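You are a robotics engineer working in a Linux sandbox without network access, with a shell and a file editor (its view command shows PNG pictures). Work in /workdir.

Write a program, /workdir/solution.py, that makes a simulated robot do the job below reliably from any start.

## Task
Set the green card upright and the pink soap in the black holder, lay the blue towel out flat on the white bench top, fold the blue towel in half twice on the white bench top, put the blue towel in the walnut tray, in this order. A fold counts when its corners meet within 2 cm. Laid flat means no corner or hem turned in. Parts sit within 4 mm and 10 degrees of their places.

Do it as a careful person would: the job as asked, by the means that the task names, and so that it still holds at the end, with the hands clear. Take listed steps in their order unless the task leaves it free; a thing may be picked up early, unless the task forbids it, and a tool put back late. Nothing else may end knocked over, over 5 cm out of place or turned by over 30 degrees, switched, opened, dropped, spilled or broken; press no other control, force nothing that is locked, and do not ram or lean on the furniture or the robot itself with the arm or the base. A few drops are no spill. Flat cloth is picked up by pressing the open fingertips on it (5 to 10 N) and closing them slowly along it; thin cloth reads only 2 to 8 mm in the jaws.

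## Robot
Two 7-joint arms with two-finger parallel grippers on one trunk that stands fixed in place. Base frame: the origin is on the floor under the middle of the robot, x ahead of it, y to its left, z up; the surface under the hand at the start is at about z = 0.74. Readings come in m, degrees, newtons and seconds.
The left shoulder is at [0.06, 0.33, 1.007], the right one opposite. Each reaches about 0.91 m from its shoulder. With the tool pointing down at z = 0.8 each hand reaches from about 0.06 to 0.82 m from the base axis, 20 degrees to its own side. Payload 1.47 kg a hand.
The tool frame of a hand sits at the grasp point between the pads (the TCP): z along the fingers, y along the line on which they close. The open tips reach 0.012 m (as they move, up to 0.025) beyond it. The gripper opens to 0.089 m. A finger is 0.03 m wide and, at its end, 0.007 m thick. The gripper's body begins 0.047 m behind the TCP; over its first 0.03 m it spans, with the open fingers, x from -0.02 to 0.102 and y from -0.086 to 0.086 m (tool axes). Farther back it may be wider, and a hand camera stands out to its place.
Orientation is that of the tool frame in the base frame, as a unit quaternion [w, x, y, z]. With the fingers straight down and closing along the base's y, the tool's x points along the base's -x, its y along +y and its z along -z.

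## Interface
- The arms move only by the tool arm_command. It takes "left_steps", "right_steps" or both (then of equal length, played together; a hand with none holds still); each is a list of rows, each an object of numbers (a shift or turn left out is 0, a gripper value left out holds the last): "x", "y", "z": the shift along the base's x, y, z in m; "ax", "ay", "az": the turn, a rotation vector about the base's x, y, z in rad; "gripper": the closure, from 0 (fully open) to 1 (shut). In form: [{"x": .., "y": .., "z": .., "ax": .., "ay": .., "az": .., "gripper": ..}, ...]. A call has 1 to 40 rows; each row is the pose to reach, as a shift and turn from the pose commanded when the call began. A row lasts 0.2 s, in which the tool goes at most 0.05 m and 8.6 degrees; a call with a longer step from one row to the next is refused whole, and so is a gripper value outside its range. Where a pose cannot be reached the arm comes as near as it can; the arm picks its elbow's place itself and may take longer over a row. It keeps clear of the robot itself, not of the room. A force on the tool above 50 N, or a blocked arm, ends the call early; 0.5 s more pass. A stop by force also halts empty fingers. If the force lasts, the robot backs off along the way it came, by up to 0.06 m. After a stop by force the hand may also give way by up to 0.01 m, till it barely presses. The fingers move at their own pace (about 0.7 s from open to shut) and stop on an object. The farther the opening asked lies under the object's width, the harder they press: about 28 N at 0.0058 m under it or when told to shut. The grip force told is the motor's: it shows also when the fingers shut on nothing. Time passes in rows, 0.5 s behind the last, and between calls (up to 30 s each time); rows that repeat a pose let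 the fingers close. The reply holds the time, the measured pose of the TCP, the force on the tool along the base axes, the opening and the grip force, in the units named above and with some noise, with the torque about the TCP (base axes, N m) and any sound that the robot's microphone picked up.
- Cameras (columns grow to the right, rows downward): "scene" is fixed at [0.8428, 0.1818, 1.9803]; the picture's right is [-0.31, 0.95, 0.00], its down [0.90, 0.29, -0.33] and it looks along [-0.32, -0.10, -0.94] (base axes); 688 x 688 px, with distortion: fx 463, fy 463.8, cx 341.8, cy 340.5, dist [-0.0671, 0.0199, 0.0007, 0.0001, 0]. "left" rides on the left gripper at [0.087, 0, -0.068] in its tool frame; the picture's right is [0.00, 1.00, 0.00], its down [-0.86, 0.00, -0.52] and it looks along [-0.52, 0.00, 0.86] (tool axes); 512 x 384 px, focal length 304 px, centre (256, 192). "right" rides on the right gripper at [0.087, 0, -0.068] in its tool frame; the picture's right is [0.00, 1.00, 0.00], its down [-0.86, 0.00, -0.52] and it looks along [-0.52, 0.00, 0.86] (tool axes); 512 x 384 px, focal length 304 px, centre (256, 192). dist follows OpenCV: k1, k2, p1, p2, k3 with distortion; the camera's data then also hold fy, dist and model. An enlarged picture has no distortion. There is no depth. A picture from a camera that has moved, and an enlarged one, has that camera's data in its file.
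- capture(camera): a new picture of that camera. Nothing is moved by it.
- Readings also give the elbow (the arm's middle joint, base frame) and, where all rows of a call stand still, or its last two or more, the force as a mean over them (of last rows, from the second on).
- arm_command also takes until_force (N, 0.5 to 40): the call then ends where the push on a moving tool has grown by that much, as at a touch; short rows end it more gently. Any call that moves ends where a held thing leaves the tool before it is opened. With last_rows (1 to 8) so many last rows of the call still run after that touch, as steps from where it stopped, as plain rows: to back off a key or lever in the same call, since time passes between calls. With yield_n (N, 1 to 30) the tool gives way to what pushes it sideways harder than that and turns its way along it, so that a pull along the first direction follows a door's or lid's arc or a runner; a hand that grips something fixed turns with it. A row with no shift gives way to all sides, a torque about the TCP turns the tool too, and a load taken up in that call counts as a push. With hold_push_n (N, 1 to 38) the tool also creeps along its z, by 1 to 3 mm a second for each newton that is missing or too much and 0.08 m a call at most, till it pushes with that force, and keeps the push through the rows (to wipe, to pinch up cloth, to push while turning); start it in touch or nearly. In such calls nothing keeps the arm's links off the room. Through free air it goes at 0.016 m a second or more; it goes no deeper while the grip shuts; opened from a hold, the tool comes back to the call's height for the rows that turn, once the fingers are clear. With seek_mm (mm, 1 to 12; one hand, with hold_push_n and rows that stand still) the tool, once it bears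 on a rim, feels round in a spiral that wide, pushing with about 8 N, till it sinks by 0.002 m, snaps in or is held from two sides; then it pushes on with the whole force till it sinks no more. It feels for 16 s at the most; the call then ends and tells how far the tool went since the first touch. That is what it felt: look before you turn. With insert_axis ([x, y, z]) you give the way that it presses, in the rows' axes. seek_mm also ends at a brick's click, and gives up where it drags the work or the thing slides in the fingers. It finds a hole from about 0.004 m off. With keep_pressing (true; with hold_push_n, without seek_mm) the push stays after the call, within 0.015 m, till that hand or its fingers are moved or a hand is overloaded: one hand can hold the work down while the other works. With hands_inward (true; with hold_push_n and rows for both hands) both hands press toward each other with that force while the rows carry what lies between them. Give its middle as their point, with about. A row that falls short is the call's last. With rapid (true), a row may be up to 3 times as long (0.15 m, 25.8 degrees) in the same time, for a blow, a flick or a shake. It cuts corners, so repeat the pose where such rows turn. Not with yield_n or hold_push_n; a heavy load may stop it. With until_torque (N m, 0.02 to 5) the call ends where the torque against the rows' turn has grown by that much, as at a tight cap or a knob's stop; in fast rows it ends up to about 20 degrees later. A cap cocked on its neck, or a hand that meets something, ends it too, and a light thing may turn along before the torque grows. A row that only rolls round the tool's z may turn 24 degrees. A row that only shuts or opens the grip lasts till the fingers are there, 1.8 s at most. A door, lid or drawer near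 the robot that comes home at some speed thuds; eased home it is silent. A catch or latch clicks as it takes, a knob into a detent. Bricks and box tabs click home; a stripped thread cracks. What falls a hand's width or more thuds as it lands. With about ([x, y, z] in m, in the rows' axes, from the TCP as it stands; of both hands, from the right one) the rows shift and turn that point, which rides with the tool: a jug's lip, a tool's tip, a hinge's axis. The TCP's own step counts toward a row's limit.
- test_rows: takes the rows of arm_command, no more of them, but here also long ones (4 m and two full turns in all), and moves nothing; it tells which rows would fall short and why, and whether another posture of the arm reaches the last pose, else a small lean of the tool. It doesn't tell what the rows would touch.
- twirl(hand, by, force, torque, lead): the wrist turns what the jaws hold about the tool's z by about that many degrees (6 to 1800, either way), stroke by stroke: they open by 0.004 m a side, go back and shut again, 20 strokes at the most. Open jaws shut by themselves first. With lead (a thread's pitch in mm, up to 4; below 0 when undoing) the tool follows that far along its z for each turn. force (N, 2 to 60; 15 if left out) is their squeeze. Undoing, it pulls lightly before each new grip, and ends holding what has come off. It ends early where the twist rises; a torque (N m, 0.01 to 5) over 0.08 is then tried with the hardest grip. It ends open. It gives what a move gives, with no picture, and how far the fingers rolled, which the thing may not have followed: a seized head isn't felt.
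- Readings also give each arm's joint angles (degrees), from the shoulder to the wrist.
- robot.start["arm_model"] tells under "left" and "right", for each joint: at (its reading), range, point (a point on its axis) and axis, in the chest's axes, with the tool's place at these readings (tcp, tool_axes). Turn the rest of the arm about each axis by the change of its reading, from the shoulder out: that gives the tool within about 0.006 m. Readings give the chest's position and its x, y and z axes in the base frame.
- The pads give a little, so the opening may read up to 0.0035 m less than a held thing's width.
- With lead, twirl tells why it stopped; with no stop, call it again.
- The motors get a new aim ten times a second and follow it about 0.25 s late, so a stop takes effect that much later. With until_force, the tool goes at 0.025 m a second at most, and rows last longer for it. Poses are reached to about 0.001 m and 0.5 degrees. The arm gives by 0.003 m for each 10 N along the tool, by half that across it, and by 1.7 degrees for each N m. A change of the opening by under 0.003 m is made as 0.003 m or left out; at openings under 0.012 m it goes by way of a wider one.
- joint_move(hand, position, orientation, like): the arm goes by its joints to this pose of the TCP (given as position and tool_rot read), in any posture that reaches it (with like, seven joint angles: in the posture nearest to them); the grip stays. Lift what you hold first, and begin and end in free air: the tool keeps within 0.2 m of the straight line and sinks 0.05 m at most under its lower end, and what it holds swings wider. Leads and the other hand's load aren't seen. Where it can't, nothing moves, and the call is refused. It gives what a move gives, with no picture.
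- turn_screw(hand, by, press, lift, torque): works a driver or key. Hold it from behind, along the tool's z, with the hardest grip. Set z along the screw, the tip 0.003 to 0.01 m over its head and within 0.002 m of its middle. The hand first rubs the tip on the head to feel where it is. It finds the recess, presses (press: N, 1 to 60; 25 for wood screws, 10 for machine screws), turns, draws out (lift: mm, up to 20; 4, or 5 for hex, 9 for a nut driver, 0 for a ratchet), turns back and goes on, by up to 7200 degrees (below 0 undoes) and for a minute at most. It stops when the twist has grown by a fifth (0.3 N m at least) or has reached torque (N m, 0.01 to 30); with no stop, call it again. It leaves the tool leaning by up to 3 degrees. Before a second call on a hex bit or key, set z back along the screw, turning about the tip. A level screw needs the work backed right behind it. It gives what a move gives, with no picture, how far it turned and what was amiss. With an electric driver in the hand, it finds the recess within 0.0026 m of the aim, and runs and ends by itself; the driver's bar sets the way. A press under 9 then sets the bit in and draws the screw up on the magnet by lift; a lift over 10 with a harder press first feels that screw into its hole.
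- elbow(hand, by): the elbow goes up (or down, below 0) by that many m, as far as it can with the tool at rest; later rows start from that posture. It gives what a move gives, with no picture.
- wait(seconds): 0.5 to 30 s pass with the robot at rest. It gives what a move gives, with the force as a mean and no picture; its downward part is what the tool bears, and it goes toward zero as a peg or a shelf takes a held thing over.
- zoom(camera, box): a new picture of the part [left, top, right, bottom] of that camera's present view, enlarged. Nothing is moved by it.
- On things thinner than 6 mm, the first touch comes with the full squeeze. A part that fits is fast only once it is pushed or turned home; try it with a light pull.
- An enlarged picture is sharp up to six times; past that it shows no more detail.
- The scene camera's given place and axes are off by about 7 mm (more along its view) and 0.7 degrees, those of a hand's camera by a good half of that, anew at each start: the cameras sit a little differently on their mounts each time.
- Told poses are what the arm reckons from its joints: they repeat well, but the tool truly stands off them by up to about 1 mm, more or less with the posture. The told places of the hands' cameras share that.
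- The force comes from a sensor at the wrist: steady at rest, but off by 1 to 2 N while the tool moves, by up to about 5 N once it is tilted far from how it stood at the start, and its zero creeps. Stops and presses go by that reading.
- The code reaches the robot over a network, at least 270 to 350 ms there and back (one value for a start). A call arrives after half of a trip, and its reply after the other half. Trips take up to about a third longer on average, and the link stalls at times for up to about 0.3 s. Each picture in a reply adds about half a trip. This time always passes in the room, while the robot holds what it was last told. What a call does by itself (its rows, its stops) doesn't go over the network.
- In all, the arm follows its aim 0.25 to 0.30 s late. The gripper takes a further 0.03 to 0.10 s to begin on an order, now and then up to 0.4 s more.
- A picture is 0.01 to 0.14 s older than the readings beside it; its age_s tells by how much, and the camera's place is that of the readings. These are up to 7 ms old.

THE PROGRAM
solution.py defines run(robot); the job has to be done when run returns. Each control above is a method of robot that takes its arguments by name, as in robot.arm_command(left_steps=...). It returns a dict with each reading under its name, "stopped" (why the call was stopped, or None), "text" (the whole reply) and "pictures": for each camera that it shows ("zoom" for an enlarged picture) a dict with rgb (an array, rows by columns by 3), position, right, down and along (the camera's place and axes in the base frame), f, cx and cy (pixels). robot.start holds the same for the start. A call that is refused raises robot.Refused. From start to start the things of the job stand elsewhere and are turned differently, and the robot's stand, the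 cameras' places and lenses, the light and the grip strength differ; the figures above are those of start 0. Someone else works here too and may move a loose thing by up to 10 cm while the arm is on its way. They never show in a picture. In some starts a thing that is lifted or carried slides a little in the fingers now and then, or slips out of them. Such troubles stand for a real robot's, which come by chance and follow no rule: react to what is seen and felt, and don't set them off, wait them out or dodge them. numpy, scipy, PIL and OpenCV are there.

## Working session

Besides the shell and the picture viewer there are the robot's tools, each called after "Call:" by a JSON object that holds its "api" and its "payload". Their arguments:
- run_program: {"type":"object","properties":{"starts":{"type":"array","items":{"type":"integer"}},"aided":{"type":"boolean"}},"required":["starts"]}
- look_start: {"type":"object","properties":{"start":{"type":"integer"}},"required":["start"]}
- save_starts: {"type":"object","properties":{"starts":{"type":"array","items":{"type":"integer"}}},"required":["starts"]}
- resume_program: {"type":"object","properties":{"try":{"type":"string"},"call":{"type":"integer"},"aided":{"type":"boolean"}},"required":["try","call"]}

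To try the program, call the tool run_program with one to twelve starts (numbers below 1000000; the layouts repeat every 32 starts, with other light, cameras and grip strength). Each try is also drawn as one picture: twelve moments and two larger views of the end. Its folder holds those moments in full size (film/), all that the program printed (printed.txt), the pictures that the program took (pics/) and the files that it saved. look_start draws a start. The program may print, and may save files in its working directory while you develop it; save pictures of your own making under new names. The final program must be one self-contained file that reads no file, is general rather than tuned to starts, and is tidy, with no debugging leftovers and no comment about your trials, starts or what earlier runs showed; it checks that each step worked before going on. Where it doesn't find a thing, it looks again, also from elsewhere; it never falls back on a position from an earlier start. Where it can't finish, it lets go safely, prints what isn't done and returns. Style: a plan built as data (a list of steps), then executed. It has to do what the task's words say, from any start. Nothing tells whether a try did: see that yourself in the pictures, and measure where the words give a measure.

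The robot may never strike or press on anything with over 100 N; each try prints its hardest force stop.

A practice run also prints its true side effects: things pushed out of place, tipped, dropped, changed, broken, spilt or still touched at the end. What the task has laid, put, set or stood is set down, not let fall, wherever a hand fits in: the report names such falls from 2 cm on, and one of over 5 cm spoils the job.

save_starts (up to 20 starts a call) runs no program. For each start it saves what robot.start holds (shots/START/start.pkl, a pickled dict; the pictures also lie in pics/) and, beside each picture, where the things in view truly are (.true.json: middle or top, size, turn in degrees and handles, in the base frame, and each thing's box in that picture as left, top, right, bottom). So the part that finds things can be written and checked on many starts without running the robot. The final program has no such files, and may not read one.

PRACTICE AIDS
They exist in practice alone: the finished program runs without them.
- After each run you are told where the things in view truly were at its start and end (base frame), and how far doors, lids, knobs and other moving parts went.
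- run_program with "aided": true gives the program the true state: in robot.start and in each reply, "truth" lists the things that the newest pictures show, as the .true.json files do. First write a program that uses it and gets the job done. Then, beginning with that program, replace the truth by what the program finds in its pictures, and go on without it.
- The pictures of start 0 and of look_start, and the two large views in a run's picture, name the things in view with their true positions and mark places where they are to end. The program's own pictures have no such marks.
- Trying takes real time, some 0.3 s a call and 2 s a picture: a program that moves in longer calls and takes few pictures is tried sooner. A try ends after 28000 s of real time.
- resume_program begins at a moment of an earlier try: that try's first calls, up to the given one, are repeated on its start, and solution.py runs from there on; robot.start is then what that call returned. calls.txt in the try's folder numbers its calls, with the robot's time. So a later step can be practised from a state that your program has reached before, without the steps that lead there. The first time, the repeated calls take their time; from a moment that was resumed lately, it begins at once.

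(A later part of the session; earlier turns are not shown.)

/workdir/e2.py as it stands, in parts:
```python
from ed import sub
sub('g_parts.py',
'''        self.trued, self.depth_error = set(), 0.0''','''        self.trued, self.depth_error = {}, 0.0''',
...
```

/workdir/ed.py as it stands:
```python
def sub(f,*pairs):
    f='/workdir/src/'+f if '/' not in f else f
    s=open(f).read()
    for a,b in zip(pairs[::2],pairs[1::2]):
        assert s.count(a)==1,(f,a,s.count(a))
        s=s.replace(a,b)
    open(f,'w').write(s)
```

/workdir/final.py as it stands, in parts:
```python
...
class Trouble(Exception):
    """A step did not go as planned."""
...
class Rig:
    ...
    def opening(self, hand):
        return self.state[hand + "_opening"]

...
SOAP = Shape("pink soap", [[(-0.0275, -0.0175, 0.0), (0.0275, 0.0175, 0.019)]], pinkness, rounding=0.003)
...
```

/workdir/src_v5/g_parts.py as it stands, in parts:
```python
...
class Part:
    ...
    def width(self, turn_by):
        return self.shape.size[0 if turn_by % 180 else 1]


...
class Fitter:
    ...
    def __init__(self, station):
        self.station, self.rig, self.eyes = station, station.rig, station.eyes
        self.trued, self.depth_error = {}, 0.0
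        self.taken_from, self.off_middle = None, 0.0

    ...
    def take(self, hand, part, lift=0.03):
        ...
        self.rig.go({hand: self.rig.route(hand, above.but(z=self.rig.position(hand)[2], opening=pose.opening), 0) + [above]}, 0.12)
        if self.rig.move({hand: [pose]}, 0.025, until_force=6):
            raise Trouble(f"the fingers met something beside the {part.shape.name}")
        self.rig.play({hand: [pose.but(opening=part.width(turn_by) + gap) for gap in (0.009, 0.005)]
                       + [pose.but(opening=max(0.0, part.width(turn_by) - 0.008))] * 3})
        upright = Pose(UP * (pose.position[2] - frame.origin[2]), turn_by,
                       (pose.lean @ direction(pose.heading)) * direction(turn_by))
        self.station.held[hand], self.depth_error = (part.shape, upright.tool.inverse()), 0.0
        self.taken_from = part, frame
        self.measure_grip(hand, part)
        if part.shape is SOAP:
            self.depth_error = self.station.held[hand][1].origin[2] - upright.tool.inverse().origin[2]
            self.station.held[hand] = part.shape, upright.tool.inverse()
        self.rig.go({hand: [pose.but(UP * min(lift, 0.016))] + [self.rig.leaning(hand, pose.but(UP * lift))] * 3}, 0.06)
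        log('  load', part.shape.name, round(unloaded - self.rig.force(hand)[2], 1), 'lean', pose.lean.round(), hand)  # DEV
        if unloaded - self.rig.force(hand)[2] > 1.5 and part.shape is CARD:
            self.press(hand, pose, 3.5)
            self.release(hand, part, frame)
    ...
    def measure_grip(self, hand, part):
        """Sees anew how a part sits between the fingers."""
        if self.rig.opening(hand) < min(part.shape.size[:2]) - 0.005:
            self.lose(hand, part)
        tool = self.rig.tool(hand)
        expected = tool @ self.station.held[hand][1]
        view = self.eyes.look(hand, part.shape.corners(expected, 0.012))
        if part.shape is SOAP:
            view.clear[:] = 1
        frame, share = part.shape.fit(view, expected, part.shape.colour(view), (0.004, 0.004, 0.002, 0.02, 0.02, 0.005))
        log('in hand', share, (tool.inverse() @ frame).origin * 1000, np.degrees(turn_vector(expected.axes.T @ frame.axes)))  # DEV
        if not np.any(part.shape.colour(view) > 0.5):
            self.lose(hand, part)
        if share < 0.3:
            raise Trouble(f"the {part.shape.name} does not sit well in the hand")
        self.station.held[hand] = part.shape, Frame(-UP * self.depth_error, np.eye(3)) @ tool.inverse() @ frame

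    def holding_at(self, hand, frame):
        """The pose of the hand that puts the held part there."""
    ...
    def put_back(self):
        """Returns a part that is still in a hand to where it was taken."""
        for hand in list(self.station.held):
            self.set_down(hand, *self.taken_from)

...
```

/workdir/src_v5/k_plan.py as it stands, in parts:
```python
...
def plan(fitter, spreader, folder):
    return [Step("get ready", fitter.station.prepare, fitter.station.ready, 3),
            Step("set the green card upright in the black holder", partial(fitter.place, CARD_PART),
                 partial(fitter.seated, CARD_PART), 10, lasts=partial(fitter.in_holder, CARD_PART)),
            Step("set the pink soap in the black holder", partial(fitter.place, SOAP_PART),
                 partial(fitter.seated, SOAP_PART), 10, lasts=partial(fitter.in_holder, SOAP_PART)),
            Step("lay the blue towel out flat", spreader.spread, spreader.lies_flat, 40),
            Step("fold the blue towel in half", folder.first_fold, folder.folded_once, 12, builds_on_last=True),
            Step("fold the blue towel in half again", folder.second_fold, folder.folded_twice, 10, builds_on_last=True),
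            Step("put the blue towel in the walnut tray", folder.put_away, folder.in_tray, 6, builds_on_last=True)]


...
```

View /workdir/v/a.png

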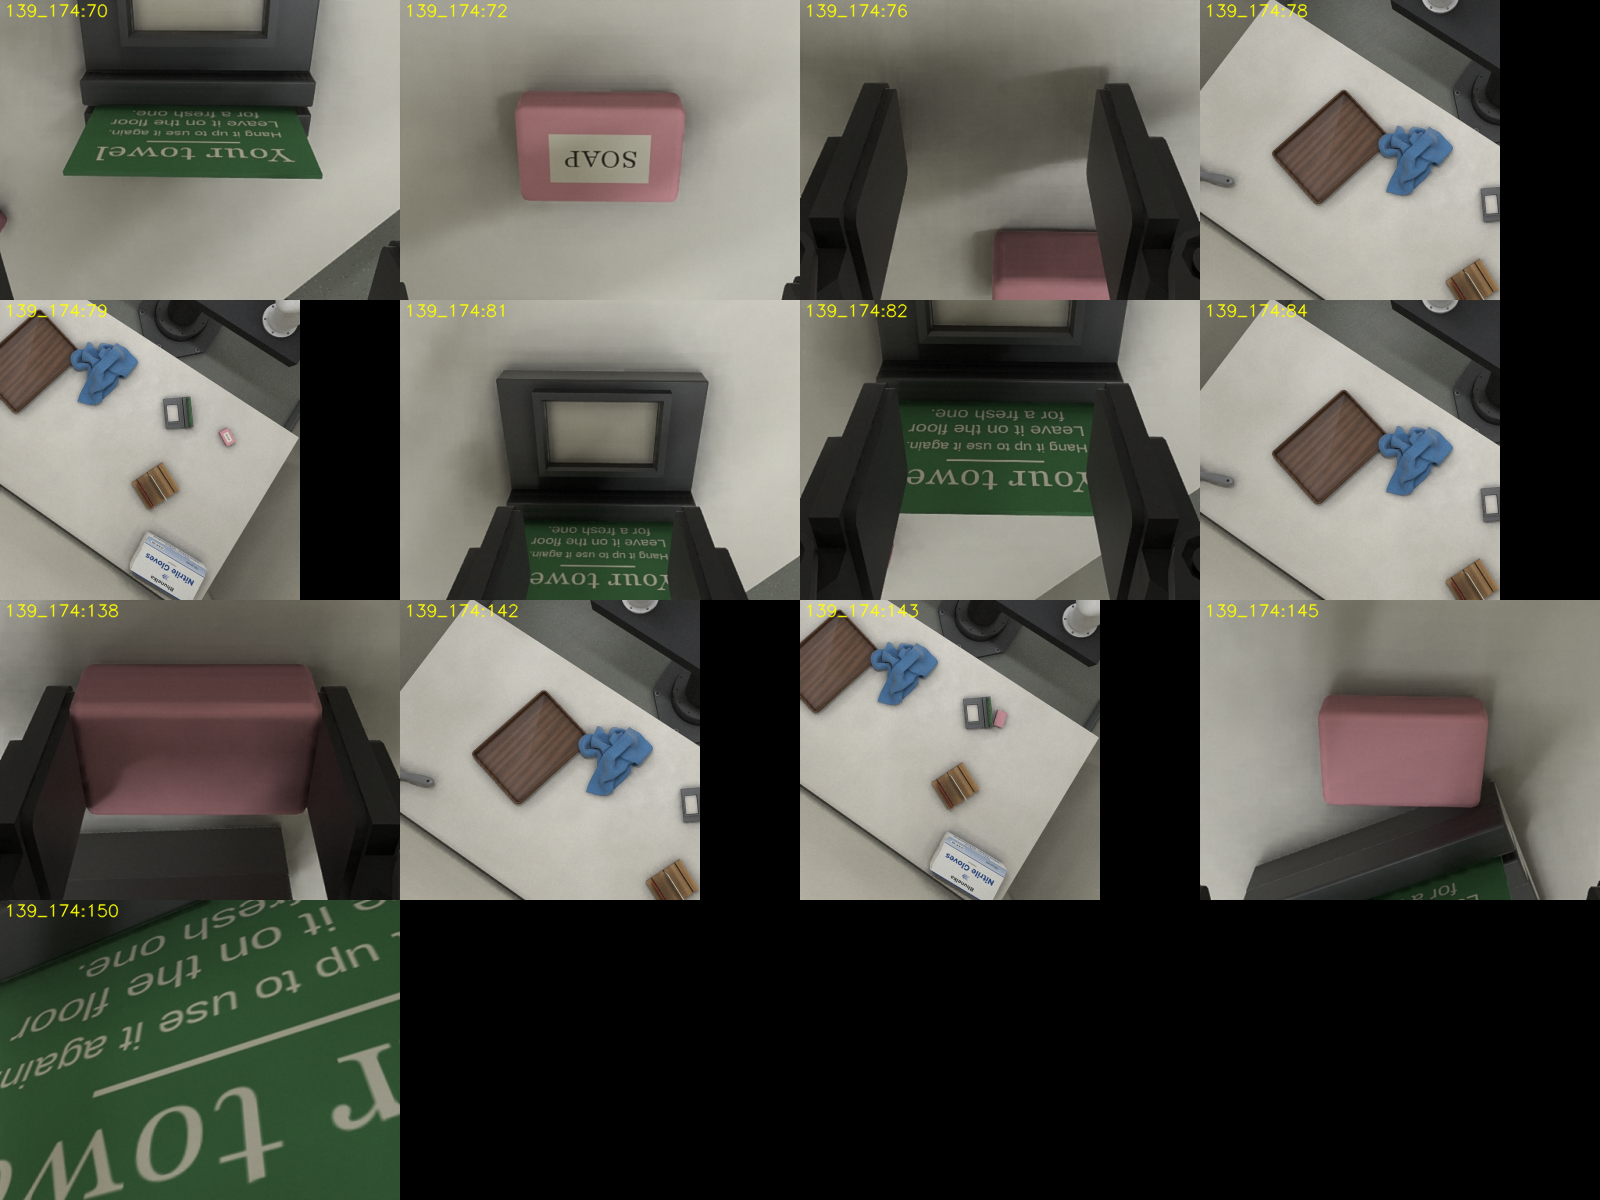

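```bash
cd /workdir && cat > e5.py <<'EOF'
from ed import sub
sub('g_parts.py',
"""        self.trued, self.depth_error = {}, 0.0
""","""        self.trued, self.depth_error, self.span = {}, 0.0, 0.0
""",
"""        self.taken_from = part, frame
""","""        self.taken_from, self.span = (part, frame), part.width(turn_by)
""",
"""        if self.rig.opening(hand) < min(part.shape.size[:2]) - 0.005:
""","""        if self.rig.opening(hand) < self.span - 0.006:
""",
"""        if share < 0.3:
            raise Trouble(f"the {part.shape.name} does not sit well in the hand")
""","""        if share < 0.3:
            if part.shape is SOAP:
                self.put_back()
            raise Trouble(f"the {part.shape.name} does not sit well in the hand")
""")
sub('k_plan.py',"CARD_PART), 10,","CARD_PART), 20,","SOAP_PART), 10,","SOAP_PART), 20,")
EOF
python3 e5.py && python3 build.py && python3 chk.py; cat src/j_fold.py
```

```text
2342 lines
undefined set()
unused []
unused stores {'_'} set()
longest 143


# ---------------------------------------------------------------- folding the towel and putting it away

class Tips(NamedTuple):
    """The open corner of the pile, as a hand that hovers over it sees it."""

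    corner: Corner
    top: np.ndarray
    lag: float
    hand: str
    facing: float


class Folder:
    """Folds the near end of the flat towel onto the far end, then its right side onto its left, and puts it in the tray."""

    DRAG = 0.01               # how far a fold draws the lower layers towards the crease
    SPRING = (0.040, 0.059)   # how far an edge springs forward when it is let go, in the first and the second fold
    TILT = 14.0               # with this tilt one fingertip is on the bench and the other on the pile
    BITE = 0.08               # the opening at which the folded towel is taken
    FLOOR = 0.005             # the height of the tray's floor
    MEET = (0.0195, 0.0187)   # how far apart corners may look that meet, after the first and the second fold
    COVERED = 0.016           # the same for a corner that can no longer be seen
    CREEP = 0.0015            # how far the upper layers creep along the crease when the pile is lifted and laid
    ALONE = 25.0              # what it costs that one hand makes the second fold
    ENDS = [0, 1, 2, -3, -2, -1]   # of the points along a side, those where the fingers go
    LIFT = [(0.04, 0.075, -10)]
    BEYOND = [(0.21, 0.075, -38)]
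    LAY = [(0.1, 0.075, -38), (0.06, 0.045, -35), (0.047, 0.022, -10)]

    def __init__(self, cloth):
        self.cloth, self.rig, self.station, self.eyes = cloth, cloth.rig, cloth.station, cloth.eyes
        self.spring, self.skew, self.overhang, self.gap = self.SPRING[1], np.zeros(2), np.zeros(2), None

    def arch(self, starts, ends, shares, leans):
        """Poses on the arches along which the hands turn cloth over; they come upright on the way, but for `leans`."""
        paths = {h: [] for h in starts}
        for (hand, start), share in product(starts.items(), shares):
            way = ends[hand] - start.position
            position = (start.position + way * (share + (1 - math.cos(math.pi * share)) / 2) / 2
                        + UP * 0.35 * np.linalg.norm(way) * math.sin(math.pi * share))
            lean = (1 - share) * start.lean + share * leans.get(hand, 0.0)
            paths[hand].append(self.cloth.passable(hand, start.but(position=position, lean=lean)))
        return paths

    def turn_over(self, bases, aim, z, leans):
        """Carries the held edge over to two corners and lets go where `aim` says. Returns the corners as seen on the way."""
        starts = {h: self.rig.pose(h) for h in self.cloth.holding}
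        self.rig.go(self.arch(starts, aim(bases), np.linspace(0.1, 0.7, 6), leans), 0.12)
        self.cloth.check_grips()
        bases = self.cloth.close_looks(bases, starts, z, 0.05)
        self.rig.go(self.arch(starts, aim(bases), (0.8, 0.9, 1.0), leans), 0.08)
        self.cloth.check_grips()
        dev_over(self, bases)  # DEV
        self.cloth.let_go(starts)
        self.cloth.layered = True
        return bases

    def pull(self, corners, way):
        """The shift by which the flat towel is drawn in by its near hem, so that the folds are in reach and have room."""
        room, (near_left, near_right, far_right, far_left) = Room(self.station), (corner.tip for corner in corners)
        space = partial(room.grid.read, room.space)
        cloth = np.linspace(np.linspace(near_left, near_right, 15), np.linspace(far_left, far_right, 15), 21)

        def cost(shift):
            moved, swept = cloth + shift, min(space(cloth + share * shift).min() for share in np.linspace(0.2, 1, 5))
            far, reach = moved[-1, :, 0].max(), np.linalg.norm(moved[10, [-1, 0]] - list(room.shoulders.values()), axis=1)
            return (100 * (max(0.004 - swept, 0) + max(0.19 - moved[0, :, 0].min(), 0) + max(0.05 - room.bench.margin(moved[10]).min(), 0))
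                    + 10 * max(0.045 - space(moved[10:, -1][self.ENDS]).min(), 0)
                    + 10 * max(0.02 - space(moved[10:, -1]).min(), 0) + 2 * max(0.03 - space(moved[10:, 0]).min(), 0)
                    + max(far - 0.605, 4 * (0.605 - far)) + 2 * max(reach.max() - 0.72, 0) + abs(shift @ across(way)))

        return min((back * (side * across(way) - way) for back in np.arange(0, 0.25, 0.01) for side in np.linspace(-0.24, 0.24, 13)), key=cost)

    def first_fold(self):
        near_left, near_right, far_right, far_left = corners = self.cloth.sheet(TOP + 0.005)[1]
        hem, way = unit(near_right.tip - near_left.tip), direction(self.cloth.yaw)
        closer = self.cloth.take_corners({"left": near_left, "right": near_right}, {"left": hem, "right": -hem})
        error = (closer["left"].tip - near_left.tip + closer["right"].tip - near_right.tip) / 2
        log('  align', (error * 1000).round(1))  # DEV
        if np.linalg.norm(error) < 0.018:
            self.station.align(error)
            near_left, near_right, far_right, far_left = corners = [corner.moved(error) for corner in corners]
        span, pull = self.cloth.edge()[2], self.pull(corners, way)
        log('  pull', (pull @ way).round(3), (pull @ across(way)).round(3))  # DEV
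        self.rig.go({h: [self.cloth.passable(h, self.rig.pose(h).but(at_height(pull * share, 0.0), z=TOP + 0.025))
                         for share in (0.1, 0.55, 1.0)] for h in HANDS}, 0.15)

        def aim(bases):
            side = unit(bases["left"].tip - bases["right"].tip)
            centre = (bases["left"].tip + bases["right"].tip) / 2 + self.SPRING[0] * across(side)
            return {h: at_height(centre + SIDE[h] * span / 2 * side, TOP + 0.017) for h in HANDS}

        shift = pull - way * self.DRAG
        self.cloth.centre = self.cloth.centre + shift + way * LENGTH / 4
        base = self.turn_over({"left": far_left.moved(shift), "right": far_right.moved(shift)}, aim, TOP + 0.005, {})["left"]
        self.skew = np.zeros(2)
        top, beyond = self.landing("left", far_left.moved(base.tip - far_left.tip), TOP + 0.008)
        self.skew = np.where(beyond > 0.002, beyond, np.minimum(top + 0.003, 0.0))
        log('  skew', (self.skew * 1000).round(1), (top * 1000).round(1), (beyond * 1000).round(1))  # DEV

    def landing(self, hand, base, z):
        """Where the top layer's tip lies from the corner that it was laid on, and how far any tip stands out beyond that."""
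        axes = turn(UP * math.radians(self.cloth.yaw))[:2, :2]
        top, outer = self.cloth.layers(hand, base, z)
        return (top - base.tip) @ axes, np.maximum((outer - base.tip) @ axes, 0.0).max(0)

    def far_pinch(self, depth, near, far):
        """A grip on both layers at the right side of the once folded towel, that far from the open corner."""
        hem = unit(near.tip - far.tip)
        inward = across(-hem)
        return Pinch(far.tip + depth * hem + 0.017 * inward, hem, tilt=self.TILT * inward, height=0.017, sweep=0.021 * inward)

    def near_pinch(self, lean, swing, near, far):
        """The grip by the crease on that side, swung round and leaning away from the other hand."""
        hem = unit(near.tip - far.tip)
        line = direction(angle_of(-hem) + swing)
        return Pinch(near.tip - 0.028 * hem + 0.018 * across(-hem), line, tilt=lean * line + 0.7 * self.TILT * across(line),
                     height=0.015, sweep=0.021 * across(line))

    @staticmethod
    def last_leans(pinches):
        """The near hand keeps its lean along the held edge."""
        return {h: pinch.hem * (pinch.tilt @ pinch.hem) for h, pinch in list(pinches.items())[1:]}

    def share_out(self, near, far, way):
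        """The grip of each hand for the second fold, the far one first, and which way round it is. One hand may have to do."""
        options = []
        choices = [(abs(swing) / 15, {h: partial(self.far_pinch, 0.022), other(h): partial(self.near_pinch, lean, swing)})
                   for h, lean, swing in product(HANDS, range(0, 33, 8), (0, -20, -40, 20))]
        for cost, grips in choices + [(self.ALONE, {h: partial(self.far_pinch, 0.045)}) for h in HANDS]:
            pinches = {h: grip(near, far) for h, grip in grips.items()}
            costs, facings = zip(*(self.cloth.approach(h, pinch) for h, pinch in pinches.items()))
            starts = {h: self.cloth.pose_for(h, pinches[h], facing) for h, facing in zip(grips, facings)}
            paths = self.arch(starts, {h: start.position + at_height(0.21 * way, 0.04) for h, start in starts.items()},
                              (0.0, 0.5, 1.0), self.last_leans(pinches))
            stages = [dict(zip(grips, poses)) for poses in zip(*paths.values())]
            stages.append({h: self.rig.leaning(h, start.but(z=TOP + 0.13)) for h, start in starts.items()})
            cost += (sum(costs) + sum(self.cloth.effort(h, path[-1]) for h, path in paths.items())
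                     + 600 * max(0.035 - min(self.rig.gap(stage, False) for stage in stages), 0)
                     + 40 * max(-min(self.rig.gap(stage) for stage in stages), 0))
            options.append((cost, grips, dict(zip(grips, facings))))
        log('  second fold', [(round(o[0], 1), {h: g.args for h, g in o[1].items()}, o[2]) for o in sorted(options, key=lambda option: option[0])[:1]])  # DEV
        return min(options, key=lambda option: option[0])[1:]

    def second_fold(self):
        self.cloth.make_room(self.right_side()[self.ENDS], 0.028)
        near_left, near_right, far_right, far_left = self.cloth.sheet(TOP + 0.01)[1]
        way = across(direction(self.cloth.yaw))
        grips, facings = self.share_out(near_right, far_right, way)
        far, near = next(iter(grips)), other(next(iter(grips)))
        for enough in (0.0068, 0.0058, 0.0):
            self.cloth.hover({h: grip(near_right, far_right) for h, grip in grips.items()}, facings)
            ends = self.cloth.close_looks({near: near_right, far: far_right}, grips, TOP + 0.008, needed=far)
            pinches = {h: grip(ends[near], ends[far]) for h, grip in grips.items()}
            self.cloth.pinch(pinches, facings)
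            if min(map(self.rig.opening, grips)) > enough:
                break
            self.cloth.unpinch(pinches)
        depth = (pinches[far].place - ends[far].tip) @ pinches[far].hem + 0.003
        depths = {far: depth, near: depth + self.cloth.edge()[2]}

        def aim(bases):
            hem = unit(bases[near].tip - bases[far].tip)
            return {h: at_height(bases[far].tip + depths[h] * hem + self.spring * across(hem), TOP + 0.06) for h in grips}

        shift = way * self.DRAG / 2
        self.cloth.centre = self.cloth.centre + shift + way * WIDTH / 4
        bases = {near: near_left.moved(shift), far: far_left.moved(shift)}
        self.overhang, self.gap = np.ones(2), None
        base = self.turn_over(bases, aim, TOP + 0.01, self.last_leans(pinches))[far]
        top, beyond = self.landing(far, far_left.moved(base.tip - far_left.tip), TOP + 0.015)
        self.overhang = beyond + np.abs(self.skew) * (1.0, 0.5)
        log('  overhang', (self.overhang * 1000).round(1), (top * 1000).round(1), (beyond * 1000).round(1))  # DEV
        self.spring += np.clip(beyond[1] - 0.006 if beyond[1] > 0.003 else top[1] + 0.01, -0.01, 0.016) / 3
        if np.linalg.norm(self.overhang) < self.COVERED:
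            self.even_out()

    def stroke(self, top, floor):
        """Where the open fingertips bear on the top layer, whose tip is given."""
        along = direction(self.cloth.yaw)
        return Pinch(top - 0.027 * along - 0.034 * across(along), -along, 0.042, 4.0, height=floor + 0.018)

    def vantage(self, hand, corner, place, swing=0.0):
        """Takes the hand to a place that is given from a corner of the pile, along and across the towel."""
        towel = Frame.level(at_height(corner.tip, TOP), self.cloth.yaw)
        self.cloth.park(but=[hand])
        pose = self.cloth.passable(hand, Pose(towel.outward(place), towel.yaw + swing))
        self.rig.travel({hand: pose.but(opening=0.042)})

    def undermost(self, hand, corner, floor):
        """The tip of the lowest layer, seen at a slant from under the others; None where it does not show."""
        self.vantage(hand, corner, (0.043, 0.107, 0.05), 12)
        return self.cloth.close_look(hand, corner, TOP + floor + 0.002, 0.04)

    def inspect(self, floor, corner=None, slant=False):
        """Looks at the pile's open corner from close by: how far its tips are apart, and how far the top one stays behind."""
        corner = corner or self.cloth.sheet(TOP + floor + 0.018)[1][3]
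        axes = turn(UP * math.radians(self.cloth.yaw))[:2, :2]
        _, facing, hand = min((*self.cloth.approach(h, self.stroke(corner.tip, floor)), h) for h in HANDS)
        self.gap = None
        self.vantage(hand, corner, (-0.048, 0.0, 0.1))
        top, outer = self.cloth.layers(hand, corner, TOP + floor + 0.018)
        corner = corner.moved(outer[1] - corner.tip)
        seen = self.undermost(hand, corner, floor) if slant else None
        lowest = seen.tip if seen else axes @ ((outer @ axes).max(0) - self.overhang)
        self.gap = distance_matrix([top, *outer], [lowest, *outer]).max()
        dev_gap(self, top, outer, lowest, seen)  # DEV
        return Tips(corner, top, ((outer - top) @ axes[:, 1]).max(), hand, facing)

    def smooth(self, tips, floor, enough):
        """Walks the top layer out to the open corner with two fingertips, in strokes, till it follows no further."""
        for _ in range(4):
            if tips.lag < enough:
                break
            step = min(tips.lag - 0.003, 0.016) * across(direction(self.cloth.yaw))
            self.cloth.walk(tips.hand, self.stroke(tips.top, floor), tips.facing, step)
            last, tips = tips, self.inspect(floor, tips.corner)
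            if tips.lag > last.lag - 0.0015:
                break
        return tips

    def even_out(self):
        """Lets the top layer catch up: strokes it, and lifts the pile by its crease to lay it down again a little aside."""
        def aside(towel):
            return towel @ Frame.level((0.0, -step, 0.0), 0)

        def fits(step):
            path = crease - (step + 0.02) * across(direction(self.cloth.yaw))
            return min(room.grid.read(room.space, path).min(), room.bench.margin(path).min()) > 0.02

        tips, room = self.inspect(0.0), Room(self.station)
        if tips.lag > 0.022:
            tips = self.smooth(tips, 0.0, 0.018)
        for limit in (0.0155, 0.0165, 0.017, 0.0175):
            if not limit < self.gap < 0.028:
                return
            crease = self.right_side()
            step = next(filter(fits, (0.065, 0.052, 0.04)), None)
            if not step:
                break
            hand, towel = self.take_crease(aside, self.LAY)
            self.rig.go({hand: self.carrying(hand, self.cloth.holding[hand], towel, self.LIFT)}, 0.12)
            self.lay(hand, aside(towel))
            self.inspect(0.0)
        if self.gap > 0.0165:
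            self.smooth(self.inspect(0.0), 0.0, 0.012)

    def shaped(self, sides, z):
        """The corners of a towel with a plain top and with its near, right, far and left side of these lengths, else None."""
        outline, corners = self.cloth.sheet(z)
        tips = np.array([corner.tip for corner in corners])
        lengths, filled = np.linalg.norm(tips - np.roll(tips, -1, 0), axis=1), outline.area / cv2.contourArea(tips.astype(np.float32))
        log('  sides', (lengths * 1000).round(1), 'filled %.3f yaw %.0f' % (filled, self.cloth.yaw), tips.mean(0).round(3))  # DEV
        dev_measure(self, tips)  # DEV
        log('  plain', outline.plain)  # DEV
        return corners if np.all(np.abs(lengths - sides) < 0.021) and 0.94 < filled < 1.16 and outline.plain else None

    def folded_once(self):
        """Whether the first fold is good, and leaves room for the fingers beside it."""
        corners = self.shaped((0.295, 0.215, 0.3, 0.215), TOP + 0.01)
        if not corners:
            return False
        for corner in corners[2:]:
            top, outer = self.cloth.layers("scene", corner, TOP + 0.01)
            if distance_matrix([top, *outer], outer).max() > self.MEET[0]:
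                return False
        room = Room(self.station)
        return not self.cloth.tray_slid or room.grid.read(room.space, self.right_side()[self.ENDS]).min() > 0.018

    def right_side(self):
        _, near, far, _ = self.cloth.sheet(TOP + 0.01)[1]
        return np.linspace(near.tip, far.tip, 12)

    def folded_twice(self, floor=0.0):
        if self.overhang.max() > 0.03 or not self.shaped((0.14, 0.21, 0.14, 0.215), TOP + floor + 0.018):
            return False
        if self.gap is None or floor:
            self.inspect(floor, slant=bool(floor))
        return self.gap < self.MEET[1]

    def crease_pinch(self, towel):
        """The grip on the middle of the second crease: one finger holds the pile down while the other pushes the crease up."""
        along, inward = towel.axes[:2, :2].T
        return Pinch(towel.origin[:2] + (self.BITE / 2 - 0.008) * inward, -along, self.BITE, 10.0,
                     self.TILT * inward, 0.015, (self.BITE - 0.02) / 2 * inward)

    def bed(self, towel):
        """Where the middle of the crease is to lie in the tray."""
        tray = self.station.where(TRAY)
        return Frame.level(tray.origin, towel.yaw + wrap(tray.yaw - towel.yaw, 180)) @ Frame.level((0.0, 0.008 - WIDTH / 4, 0.0), 0)

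    def carrying(self, hand, facing, towel, stops):
        """Poses of the hand that holds the crease, each by its distance from the place of the crease, its height and its lean."""
        return [self.rig.leaning(hand, Pose(towel.outward((0.0, y, z)), towel.yaw + facing - 180, lean * towel.axes[:2, 1]),
                                 towel.axes[:2, 0]) for y, z, lean in stops]

    def take_crease(self, bed, stops):
        """Pinches all layers at the second crease, with the hand that best carries it to a bed. Returns the hand and the crease."""
        _, near, far, _ = (corner.tip for corner in self.cloth.sheet(TOP + 0.015)[1])
        towel, options = Frame.level(at_height((near + far) / 2, TOP), angle_of(far - near)), []
        for hand in HANDS:
            cost, facing = self.cloth.approach(hand, self.crease_pinch(towel))
            path = self.carrying(hand, facing, towel, self.LIFT) + self.carrying(hand, facing, bed(towel), stops)
            options.append((cost + sum(self.cloth.effort(hand, pose) for pose in path) + 3 * (hand == "left"), hand, facing))
        log('  carrier', options)  # DEV
        _, hand, facing = min(options)
        self.cloth.hover({hand: self.crease_pinch(towel)}, {hand: facing})
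        outline = Outline(self.eyes.look(hand), towel.origin, 0.08, TOP + 0.015)
        edge = towel.inward(np.insert(outline.border[outline.known], 2, TOP, axis=1))
        edge = edge[(np.abs(edge[:, 0]) < 0.04) & (np.abs(edge[:, 1]) < 0.025), 1]
        if len(edge) < 8:
            raise Trouble("the towel's crease is not where it was")
        towel.origin += np.median(edge) * towel.axes[:, 1]
        self.gap = None
        self.cloth.pinch({hand: self.crease_pinch(towel)}, {hand: facing})
        if self.rig.opening(hand) < 0.012:
            self.cloth.unpinch({hand: self.crease_pinch(towel)})
            raise Trouble("the fingers hold only some of the layers")
        return hand, towel

    def lay(self, hand, bed, approach=()):
        """Lays the pile down, crease last; the fingers lean so that the hanging layers do not shift."""
        self.rig.go({hand: self.carrying(hand, self.cloth.holding[hand], bed, [*approach, *self.LAY])}, 0.08)
        self.cloth.check_grips()
        self.cloth.centre, self.cloth.yaw = bed.outward((0.0, WIDTH / 4, 0.0))[:2], bed.yaw
        self.overhang = self.overhang + (self.CREEP, 0.0)
        self.cloth.unpinch({hand: self.crease_pinch(bed)})

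    def put_away(self):
        hand, towel = self.take_crease(self.bed, self.BEYOND + self.LAY)
        path = partial(self.carrying, hand, self.cloth.holding[hand])
        self.rig.go({hand: path(towel, self.LIFT) + path(self.bed(towel), self.BEYOND)}, 0.12)
        self.cloth.check_grips()
        self.station.look_again(TRAY)
        self.lay(hand, self.bed(towel), self.BEYOND)
        self.smooth(self.inspect(self.FLOOR), self.FLOOR, 0.015)

    def in_tray(self):
        self.station.look_again(TRAY)
        border = np.insert(self.cloth.look(TOP + 0.02).border, 2, TOP, axis=1)
        over = (np.abs(self.station.where(TRAY).inward(border)) - TRAY.size / 2)[:, :2].max()
        log('  over the rim', round(over * 1000, 1))  # DEV
        return over < 0.006 and self.folded_twice(self.FLOOR)
```

```bash
cd /workdir && cat src/h_cloth.py
```

```text
# ---------------------------------------------------------------- handling cloth

SIDE = {"left": 1, "right": -1}


class Room:
    """The free part of the bench."""

    def __init__(self, station):
        self.bench = station.bench
        self.shoulders = {h: chain.shoulder[:2] for h, chain in station.rig.chain.items()}
        self.grid = grid = Grid(self.bench.low - 0.4, self.bench.high + 0.3, 0.004)
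        cells = np.insert(grid.places(np.ones(grid.shape, bool)), 2, TOP, axis=1)
        clutter = KDTree(np.vstack([station.clutter, (9, 9)])).query(cells[:, :2], distance_upper_bound=0.02)[0] < 0.01
        holder, tray = (np.all(np.abs(station.where(shape).inward(cells)[:, :2]) < shape.size[:2] / 2 + extra, axis=1)
                        for shape, extra in ((HOLDER, 0.006), (TRAY, 0.0)))
        self.space, self.headroom = self.distances(clutter | holder | tray), self.distances(clutter | holder)

    def distances(self, taken):
        taken = ndimage.binary_fill_holes(taken.reshape(self.grid.shape))
        return (ndimage.distance_transform_edt(~taken) - ndimage.distance_transform_edt(taken)) * self.grid.cell

    def apart(self, places):
        """How far the arms, seen from above, keep from each other with the hands at these places."""
        gaps = []
        for hand in HANDS:
            arm, point = places[hand] - self.shoulders[hand], places[other(hand)] - self.shoulders[hand]
            share = np.clip(np.sum(arm * point, 1) / np.sum(arm * arm, 1), 0.0, 1.0)
            crossed = (SIDE[hand] * (arm[:, 0] * point[:, 1] - arm[:, 1] * point[:, 0]) > 0) & (share < 1)
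            gaps.append(np.linalg.norm(point - share[:, None] * arm, axis=1) * np.where(crossed, -1, 1))
        return np.min(gaps, axis=0)

    def site(self, length, widths, reaches, pairs=(), yaws=range(-45, 46, 5), overhang=0.0, bare=()):
        """The best place for a patch of cloth with these widths along its length, after its cost.

        Each of `reaches` is a hand, a point of the patch and how far from the shoulder that may lie at most;
        each of `pairs` gives points at which the two hands have to be at once. The back end may overhang the bench.
        Where `bare` is given, only these points have to lie on the bare bench, and the rest may lie over the tray."""
        patch = np.array(list(product(np.linspace(-0.5, 0.5, 13), repeat=2)))
        patch *= np.column_stack([np.full(len(patch), length), np.interp(patch[:, 0], np.linspace(-0.5, 0.5, len(widths)), widths)])
        centres = self.bench.low + np.array(list(product(np.arange(0.08, 0.42, 0.01), np.arange(0.3, 1.05, 0.01))))
        centres = centres[self.grid.read(self.space, centres) > 0.4 * self.grid.read(self.space, centres).max()]
        options = []
        for yaw in yaws:
            axes = turn(UP * math.radians(yaw))[:2, :2]
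            points = centres[:, None] + patch @ axes.T
            space = self.grid.read(self.space, points).min(1)
            margin = self.bench.margin(points[:, patch[:, 0] >= overhang - length / 2]).min(1)
            cost = 3 * np.maximum(0.06 - space, 0) + 0.002 * abs(wrap(yaw, 180)) + 4 * np.maximum(0.29 - points[..., 0].min(1), 0)
            if bare:
                space = self.grid.read(self.headroom, points).min(1) - 0.01
            for point in bare:
                space = np.minimum(space, self.grid.read(self.space, centres + axes @ point) - 0.06)
                margin = np.minimum(margin, self.bench.margin(centres + axes @ point) - 0.05)
            cost += (100 * np.maximum(0.008 - space, 0) + 400 * np.maximum(-0.01 - space, 0)
                     + 100 * np.maximum(0.015 - margin, 0) + 3 * np.maximum(0.05 - margin, 0))
            for hand, point, limit in reaches:
                reach = np.linalg.norm(centres + axes @ point - self.shoulders[hand], axis=1)
                cost += 2 * np.maximum(reach - limit + 0.1, 0) + 25 * np.abs(reach - np.clip(reach, 0.29, limit))
            for pair in pairs:
                cost += 15 * np.maximum(0.2 - self.apart({h: centres + axes @ point for h, point in pair.items()}), 0)
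            options.append((cost.min(), yaw, centres[cost.argmin()]))
        cost, yaw, centre = min(options, key=lambda option: option[0])
        return cost, Frame.level(at_height(centre, TOP), yaw)


class Pinch:
    """Where and how cloth is taken. The fingers close across `hem`, which points from the grip along the held edge.

    The hand shifts by `sweep` while they close, so that one finger can stand still."""

    def __init__(self, place, hem, opening=0.05, force=8.0, tilt=(0.0, 0.0), height=0.008, sweep=(0.0, 0.0)):
        self.place, self.hem, self.tilt, self.sweep = (np.array(v, float) for v in (place, hem, tilt, sweep))
        self.opening, self.force, self.height = opening, force, height

    @classmethod
    def at(cls, corner, along):
        """Across the one of a corner's hems that runs nearest to `along`."""
        hem, side = sorted(corner.edges, key=lambda edge: -edge @ along)
        return cls(corner.tip + 0.019 * hem + 0.021 * side, hem)


class Cloth:
    """Sees, pinches, carries and lays the towel."""

    def __init__(self, station):
        self.station, self.rig, self.eyes = station, station.rig, station.eyes
        self.holding = station.pinching
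        self.centre, self.yaw = None, 0.0
        self.tray_slid = self.layered = False

    def make_room(self, points, wanted):
        """Slides the tray a little aside, but only once, where it is nearer to these points than is wanted. Returns whether."""
        tray = self.station.where(TRAY)
        local = tray.inward(np.insert(points, 2, TOP, axis=1))[:, :2]
        way, room = -np.sign(local[:, 1].mean()) * tray.axes[:, 1], Room(self.station)
        log('  tray gap', np.linalg.norm(np.maximum(np.abs(local) - TRAY.size[:2] / 2, 0), axis=1).min())  # DEV
        if (self.tray_slid or np.linalg.norm(np.maximum(np.abs(local) - TRAY.size[:2] / 2, 0), axis=1).min() > wanted
                or room.grid.read(room.headroom, TRAY.points(tray) + 0.04 * way).min() < 0.005):
            return False

        def fingers():
            return Pinch((self.station.where(TRAY).origin + 0.065 * way)[:2], way[:2], 0.07, height=0.005)

        _, facing, hand = min((*self.approach(h, fingers()), h) for h in HANDS)
        self.hover({hand: fingers()}, {hand: facing})
        self.station.look_again(TRAY)
        pose = self.pose_for(hand, fingers(), facing)
        self.rig.go({hand: [pose.but(UP * 0.03)]})
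        if not self.rig.move({hand: [pose]}, 0.025, until_force=4):
            self.tray_slid = True
            self.rig.go({hand: [self.rig.leaning(hand, pose.but(shift * way), way[:2]) for shift in (0.06, 0.045)]}, 0.04)
        self.rig.rise([hand], TOP + 0.14)
        self.station.survey()
        return True

    def park(self, but=(), back=0.0):
        self.station.park([h for h in HANDS if h not in self.holding and h not in but], back)

    def look(self, z=TOP + 0.005):
        """The towel's silhouette in the scene camera, with the free hands out of the way."""
        self.park()
        for _ in range(3):
            if self.centre is None:
                self.centre = self.find()
            view = self.eyes.look("scene", self.station.level_points(self.centre - 0.27, self.centre + 0.27, 2))
            outline = Outline(view, self.centre, 0.36, z)
            dev_outline(self, view, outline)  # DEV
            if outline.area < 0.008:
                self.centre = None
                continue
            self.centre = (outline.border.min(0) + outline.border.max(0)) / 2
            if view.inside(view.project(np.insert(outline.border, 2, TOP, axis=1)), 3).mean() > 0.97:
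                break
        if self.centre is None:
            raise Trouble("the blue towel is not to be seen")
        self.station.heap = outline.points[::9]
        return outline

    def sheet(self, z):
        """The silhouette of the flat or folded towel, and its corners."""
        outline = self.look(z)
        corners = outline.sheet(self.yaw)
        self.yaw = angle_of(corners[2].tip + corners[3].tip - corners[0].tip - corners[1].tip)
        return outline, corners

    def find(self):
        bench = self.station.bench
        for back in (0.0, 0.1):
            self.park(back=back)
            outline = Outline(self.eyes.look("scene"), (bench.low + bench.high) / 2, 0.72)
            if outline.area > 0.008:
                return outline.points.mean(0)
        raise Trouble("the blue towel is not to be seen")

    def pose_for(self, hand, pinch, facing):
        """The open fingertips just over the cloth, both equally high unless the pinch has a tilt."""
        pose = Pose(at_height(pinch.place, TOP + pinch.height), angle_of(pinch.hem) + facing, pinch.tilt, pinch.opening)
        pose = self.rig.leaning(hand, pose, pinch.hem)
        return pose.but(UP * 0.012 * abs(pose.axes[2, 0]), opening=pinch.opening)

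    def passable(self, hand, pose):
        """The pose, leaning as the arm needs it and raised over what stands on the bench."""
        obstacles = self.station.obstacles()
        for lift in np.arange(0.0, 0.06, 0.004):
            raised = self.rig.leaning(hand, pose.but(UP * lift))
            if raised.clearance(obstacles, 0.05) > 0.008:
                break
        if lift: log('  raised', hand, lift)  # DEV
        return raised

    def effort(self, hand, pose):
        roll = abs(self.rig.roll(hand, pose))
        return (roll / 180 + 0.3 * max(roll - 160, 0) + 10 * (roll > 172) + (np.linalg.norm(pose.lean) / 14) ** 2
                + 2000 * self.rig.chain[hand].overreach(pose.position, pose.lean))

    def approach(self, hand, pinch):
        """The better way round for the hand at a pinch, after its cost; above 10 it is not to be had."""
        options, obstacles = [], self.station.obstacles()
        for facing in (180, 0):
            pose = self.pose_for(hand, pinch, facing)
            cost = (self.effort(hand, pose) + (facing == 0) + 1500 * max(0.008 - pose.clearance(obstacles, pinch.opening), 0)
                    + 500 * max(0.022 - self.station.bench.margin(pinch.place), 0))
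            options.append((cost + (self.hindrance({hand: pose}) if other(hand) in self.holding else 0.0), facing))
        return min(options)

    def hindrance(self, poses):
        """What it costs that the arms come close to each other at these poses, or over them."""
        return 250 * max(0.05 - min(self.rig.gap({h: pose.but(UP * z) for h, pose in poses.items()}) for z in (0.0, 0.11)), 0)

    def crowding(self, pinches):
        return self.hindrance({h: self.pose_for(h, pinch, self.approach(h, pinch)[1]) for h, pinch in pinches.items()})

    def close_look(self, hand, corner, z=TOP + 0.005, within=0.035):
        """A corner as the hand's camera shows it, or None where it is not near its expected place."""
        view = self.eyes.look(hand, self.station.level_points(corner.tip - within - 0.04, corner.tip + within + 0.04, 2))
        outline = Outline(view, corner.tip, within + 0.065, z)
        near = [c for c in outline.corners if np.linalg.norm(c.tip - corner.tip) < within and c.inward @ corner.inward > 0.85]
        dev_corner(self, hand, view, outline, corner, near)  # DEV
        return near[0] if near else None

    def close_looks(self, corners, hands, z, within=0.035, needed=None):
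        """Two corners as these hands' cameras show them; one that is not seen has moved with the other."""
        seen = {h: self.close_look(h, corner, z, within) if h in hands else None for h, corner in corners.items()}
        if not (seen[needed] if needed else any(seen.values())):
            raise Trouble("a corner of the towel is not where it was")
        return {h: seen[h] or corner.moved(seen[other(h)].tip - corners[other(h)].tip) for h, corner in corners.items()}

    def layers(self, camera, corner, z):
        """At a corner of the folded towel: the tip of the top layer, and the tips that stand out furthest."""
        middle = corner.tip + 0.025 * corner.inward
        view = self.eyes.look(camera, self.station.level_points(middle - 0.075, middle + 0.075, 2))
        top, outer = Outline(view, middle, 0.1, z).layers(corner.inward)
        top = top + (view.position[:2] - top) * (z - TOP) / 2.5 / (view.position[2] - z)   # it lies over the plane of the others
        dev_layers(self, camera, view, corner, z, top, outer)  # DEV
        return top, outer

    def hover(self, pinches, facings):
        self.park(but=pinches)
        self.rig.travel({h: self.pose_for(h, p, facings[h]).but(z=TOP + 0.1, opening=p.opening) for h, p in pinches.items()})

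    def take_corners(self, corners, hems):
        """Hovers over corners, looks at them closely and pinches each across a hem. Returns them as last seen."""
        pinches = {h: Pinch.at(corner, hems[h]) for h, corner in corners.items()}
        facings = {h: self.approach(h, pinch)[1] for h, pinch in pinches.items()}
        self.hover(pinches, facings)
        closer = {h: self.close_look(h, corner) for h, corner in corners.items()}
        if not all(closer.values()):
            raise Trouble("a corner of the towel is not where it was")
        self.pinch({h: Pinch.at(corner, hems[h]) for h, corner in closer.items()}, facings)
        return closer

    def pinch(self, pinches, facings, feel=False):
        """Lowers the open fingertips, presses them on the cloth and closes them slowly."""
        poses = {h: self.pose_for(h, pinch, facings[h]) for h, pinch in pinches.items()}
        above = {h: self.rig.leaning(h, pose.but(z=TOP + 0.06, opening=pose.opening)) for h, pose in poses.items()}
        self.rig.go({h: [above[h]] + [poses[h]] * (not feel) for h in poses}, 0.12)
        if feel:
            self.rig.move({h: [pose] for h, pose in poses.items()}, 0.025, until_force=3)
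        shares = np.r_[np.zeros(4), np.linspace(0, 1, 10 if any(p.sweep.any() for p in pinches.values()) else 4)[1:]]
        rows = {h: [self.rig.pose(h).but(at_height(p.sweep * min(1.1 * share, 1), 0.0), opening=p.opening * (1 - share))
                    for share in shares] for h, p in pinches.items()}
        self.holding.update(facings)
        self.rig.play(rows, hold_push_n=max(p.force for p in pinches.values()))
        show(self.rig, 'pinched lean %s' % [round(np.linalg.norm(p.lean)) for p in poses.values()])  # DEV
        self.check_grips()

    def walk(self, hand, pinch, facing, step):
        """Presses the open fingertips on the top layer and moves it by a step, first with one finger, then with the other."""
        pose, shares = self.pose_for(hand, pinch, facing), np.r_[np.zeros(3), np.linspace(0, 1, 11), 1.0]
        self.rig.go({hand: [pose.but(UP * 0.04, opening=pose.opening), pose]}, 0.12)
        self.rig.play({hand: [pose.but(at_height(step * share, 0.0), opening=pinch.opening - np.linalg.norm(step) * (1 - abs(1 - 2 * share)))
                              for share in shares]}, hold_push_n=pinch.force)
        self.rig.rise([hand], TOP + 0.1, 0.1)

    def empty_hands(self):
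        return [h for h in self.holding if self.rig.opening(h) < 0.0018]

    def check_grips(self):
        if self.empty_hands():
            raise Trouble("the fingers hold no cloth")

    def let_go(self, hands):
        self.leave({h: [self.rig.pose(h).but(opening=0.05)] * 2 for h in hands})

    def leave(self, paths):
        """Opens the hands along these paths and lifts them."""
        if paths:
            self.rig.play(self.rig.sample(paths, 0.048))
            for hand in paths:
                self.holding.pop(hand, None)
            self.rig.rise(paths, TOP + 0.14)

    def unpinch(self, pinches):
        """Lets go the way the cloth was taken."""
        self.leave({h: [self.rig.pose(h).but(at_height(-share * p.sweep, 0.0), opening=p.opening - 2 * (1 - share) * np.linalg.norm(p.sweep))
                        for share in (0.25, 0.5, 0.75, 1.0, 1.0, 1.0)] for h, p in pinches.items()})

    def sweep_off(self, ways):
        """Lets go of an edge, and strokes it flat along each hand's way with the rear fingertip just over the cloth."""
        paths = {h: [] for h in ways}
        for (hand, way), reach in product(ways.items(), (0.02, 0.062)):
            pose = self.passable(hand, self.rig.pose(hand).but(reach * way, z=TOP + 0.008, lean=(0.0, 0.0)))
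            paths[hand].append(pose.but(UP * (np.abs(pose.axes[2, :2]) @ (0.012, 0.025)), opening=0.04))
        self.leave(paths)

    def put_down(self):
        """Lowers whatever cloth is held onto free bench and lets go of it."""
        self.let_go(self.empty_hands())
        for twist in (0, 0, 90):
            if not self.holding or self.edge()[0][2] < TOP + 0.05 and self.station.bench.margin(self.edge()[0]) > 0.02:
                break
            try:
                self.park()
                site = Room(self.station).site(0.34, [0.3], [(h, (0.1, SIDE[h] * 0.1), 0.66) for h in self.holding])[1]
                self.rig.rise(self.holding, TOP + 0.11)
                self.rig.raise_elbows(self.holding)
                self.centre = site.origin[:2]
                self.carry(site, [(-0.05, 0.35), (0.1, 0.035)], 0.2 * (len(self.holding) - 1), twist)
            except Trouble:
                self.let_go(self.empty_hands() or list(self.holding)[1:])
        self.let_go(self.holding)

    def edge(self):
        """The middle, direction and span of what the hands hold."""
        places = [self.rig.position(h) for h in HANDS if h in self.holding]
        line = places[0] - places[-1]
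        return np.mean(places, 0), wrap(angle_of(line) - 90), np.linalg.norm(line[:2])

    def path(self, stops, twist=0.0):
        """The holding hands' poses through these stops: each a middle, a direction and a span of the held edge."""
        middle, yaw, span = self.edge()
        last, line = np.r_[middle, yaw if len(self.holding) == 2 else stops[0][1], span], []
        for index, (middle, yaw, span) in enumerate(stops):
            stop = np.r_[middle, yaw, span]
            count = math.ceil(max(np.linalg.norm((stop - last)[:3]) / 0.085, abs(stop[3] - last[3]) / 20, 1))
            line += [(last + share * (stop - last), (1 - share) * (index == 0)) for share in np.linspace(0, 1, count + 1)[1:]]
            last = stop
        paths = {}
        for hand, facing in self.holding.items():
            places = [stop[:3] + at_height(SIDE[hand] * stop[4] / 2 * across(direction(stop[3])), 0.0) for stop, _ in line]
            azimuths = np.array([self.rig.chain[hand].azimuth(place) for place in places])
            rolls = np.array([stop[3] for stop, _ in line]) - 90 * SIDE[hand] + facing + twist - azimuths
            rolls = np.unwrap(np.r_[self.rig.roll(hand, self.rig.pose(hand)), rolls], period=360)
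            rolls = np.clip(rolls[1:] + (rolls[0] - rolls[1]) * np.array([lag for _, lag in line]), -160, 160)
            paths[hand] = [self.passable(hand, Pose(*pose)) for pose in zip(places, azimuths + rolls)]
        return paths

    def carry(self, site, stops, span=0.0, twist=0.0):
        """Takes the held edge along a site's middle line, through stops given by their place along it and height."""
        for dodge in (0, 40, -40):
            paths = self.path([(site.outward((x, 0.0, z)), wrap(site.yaw, 180), span) for x, z in stops], twist + dodge)
            if min(self.rig.gap(dict(zip(paths, poses)), False) for poses in zip(*paths.values())) > 0.008:
                break
        self.rig.go(paths, 0.22)
        self.check_grips()

    def raise_grips(self, z=TOP + 0.11):
        self.rig.go({h: [self.rig.leaning(h, self.rig.pose(h).but(z=max(z, self.rig.position(h)[2])))] for h in self.holding}, 0.15)
        self.rig.raise_elbows(self.holding)
        self.check_grips()

    def stretch(self, limit):
        """Draws the hands apart till the cloth is taut. Returns the span."""
        middle, yaw, _ = self.edge()
        stopped = self.rig.move(self.path([(middle, yaw, limit)]), 0.025, until_force=2)
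        show(self.rig, f'stretched {self.edge()[2]:.3f}')  # DEV
        self.check_grips()
        return self.edge()[2] if stopped else limit
```

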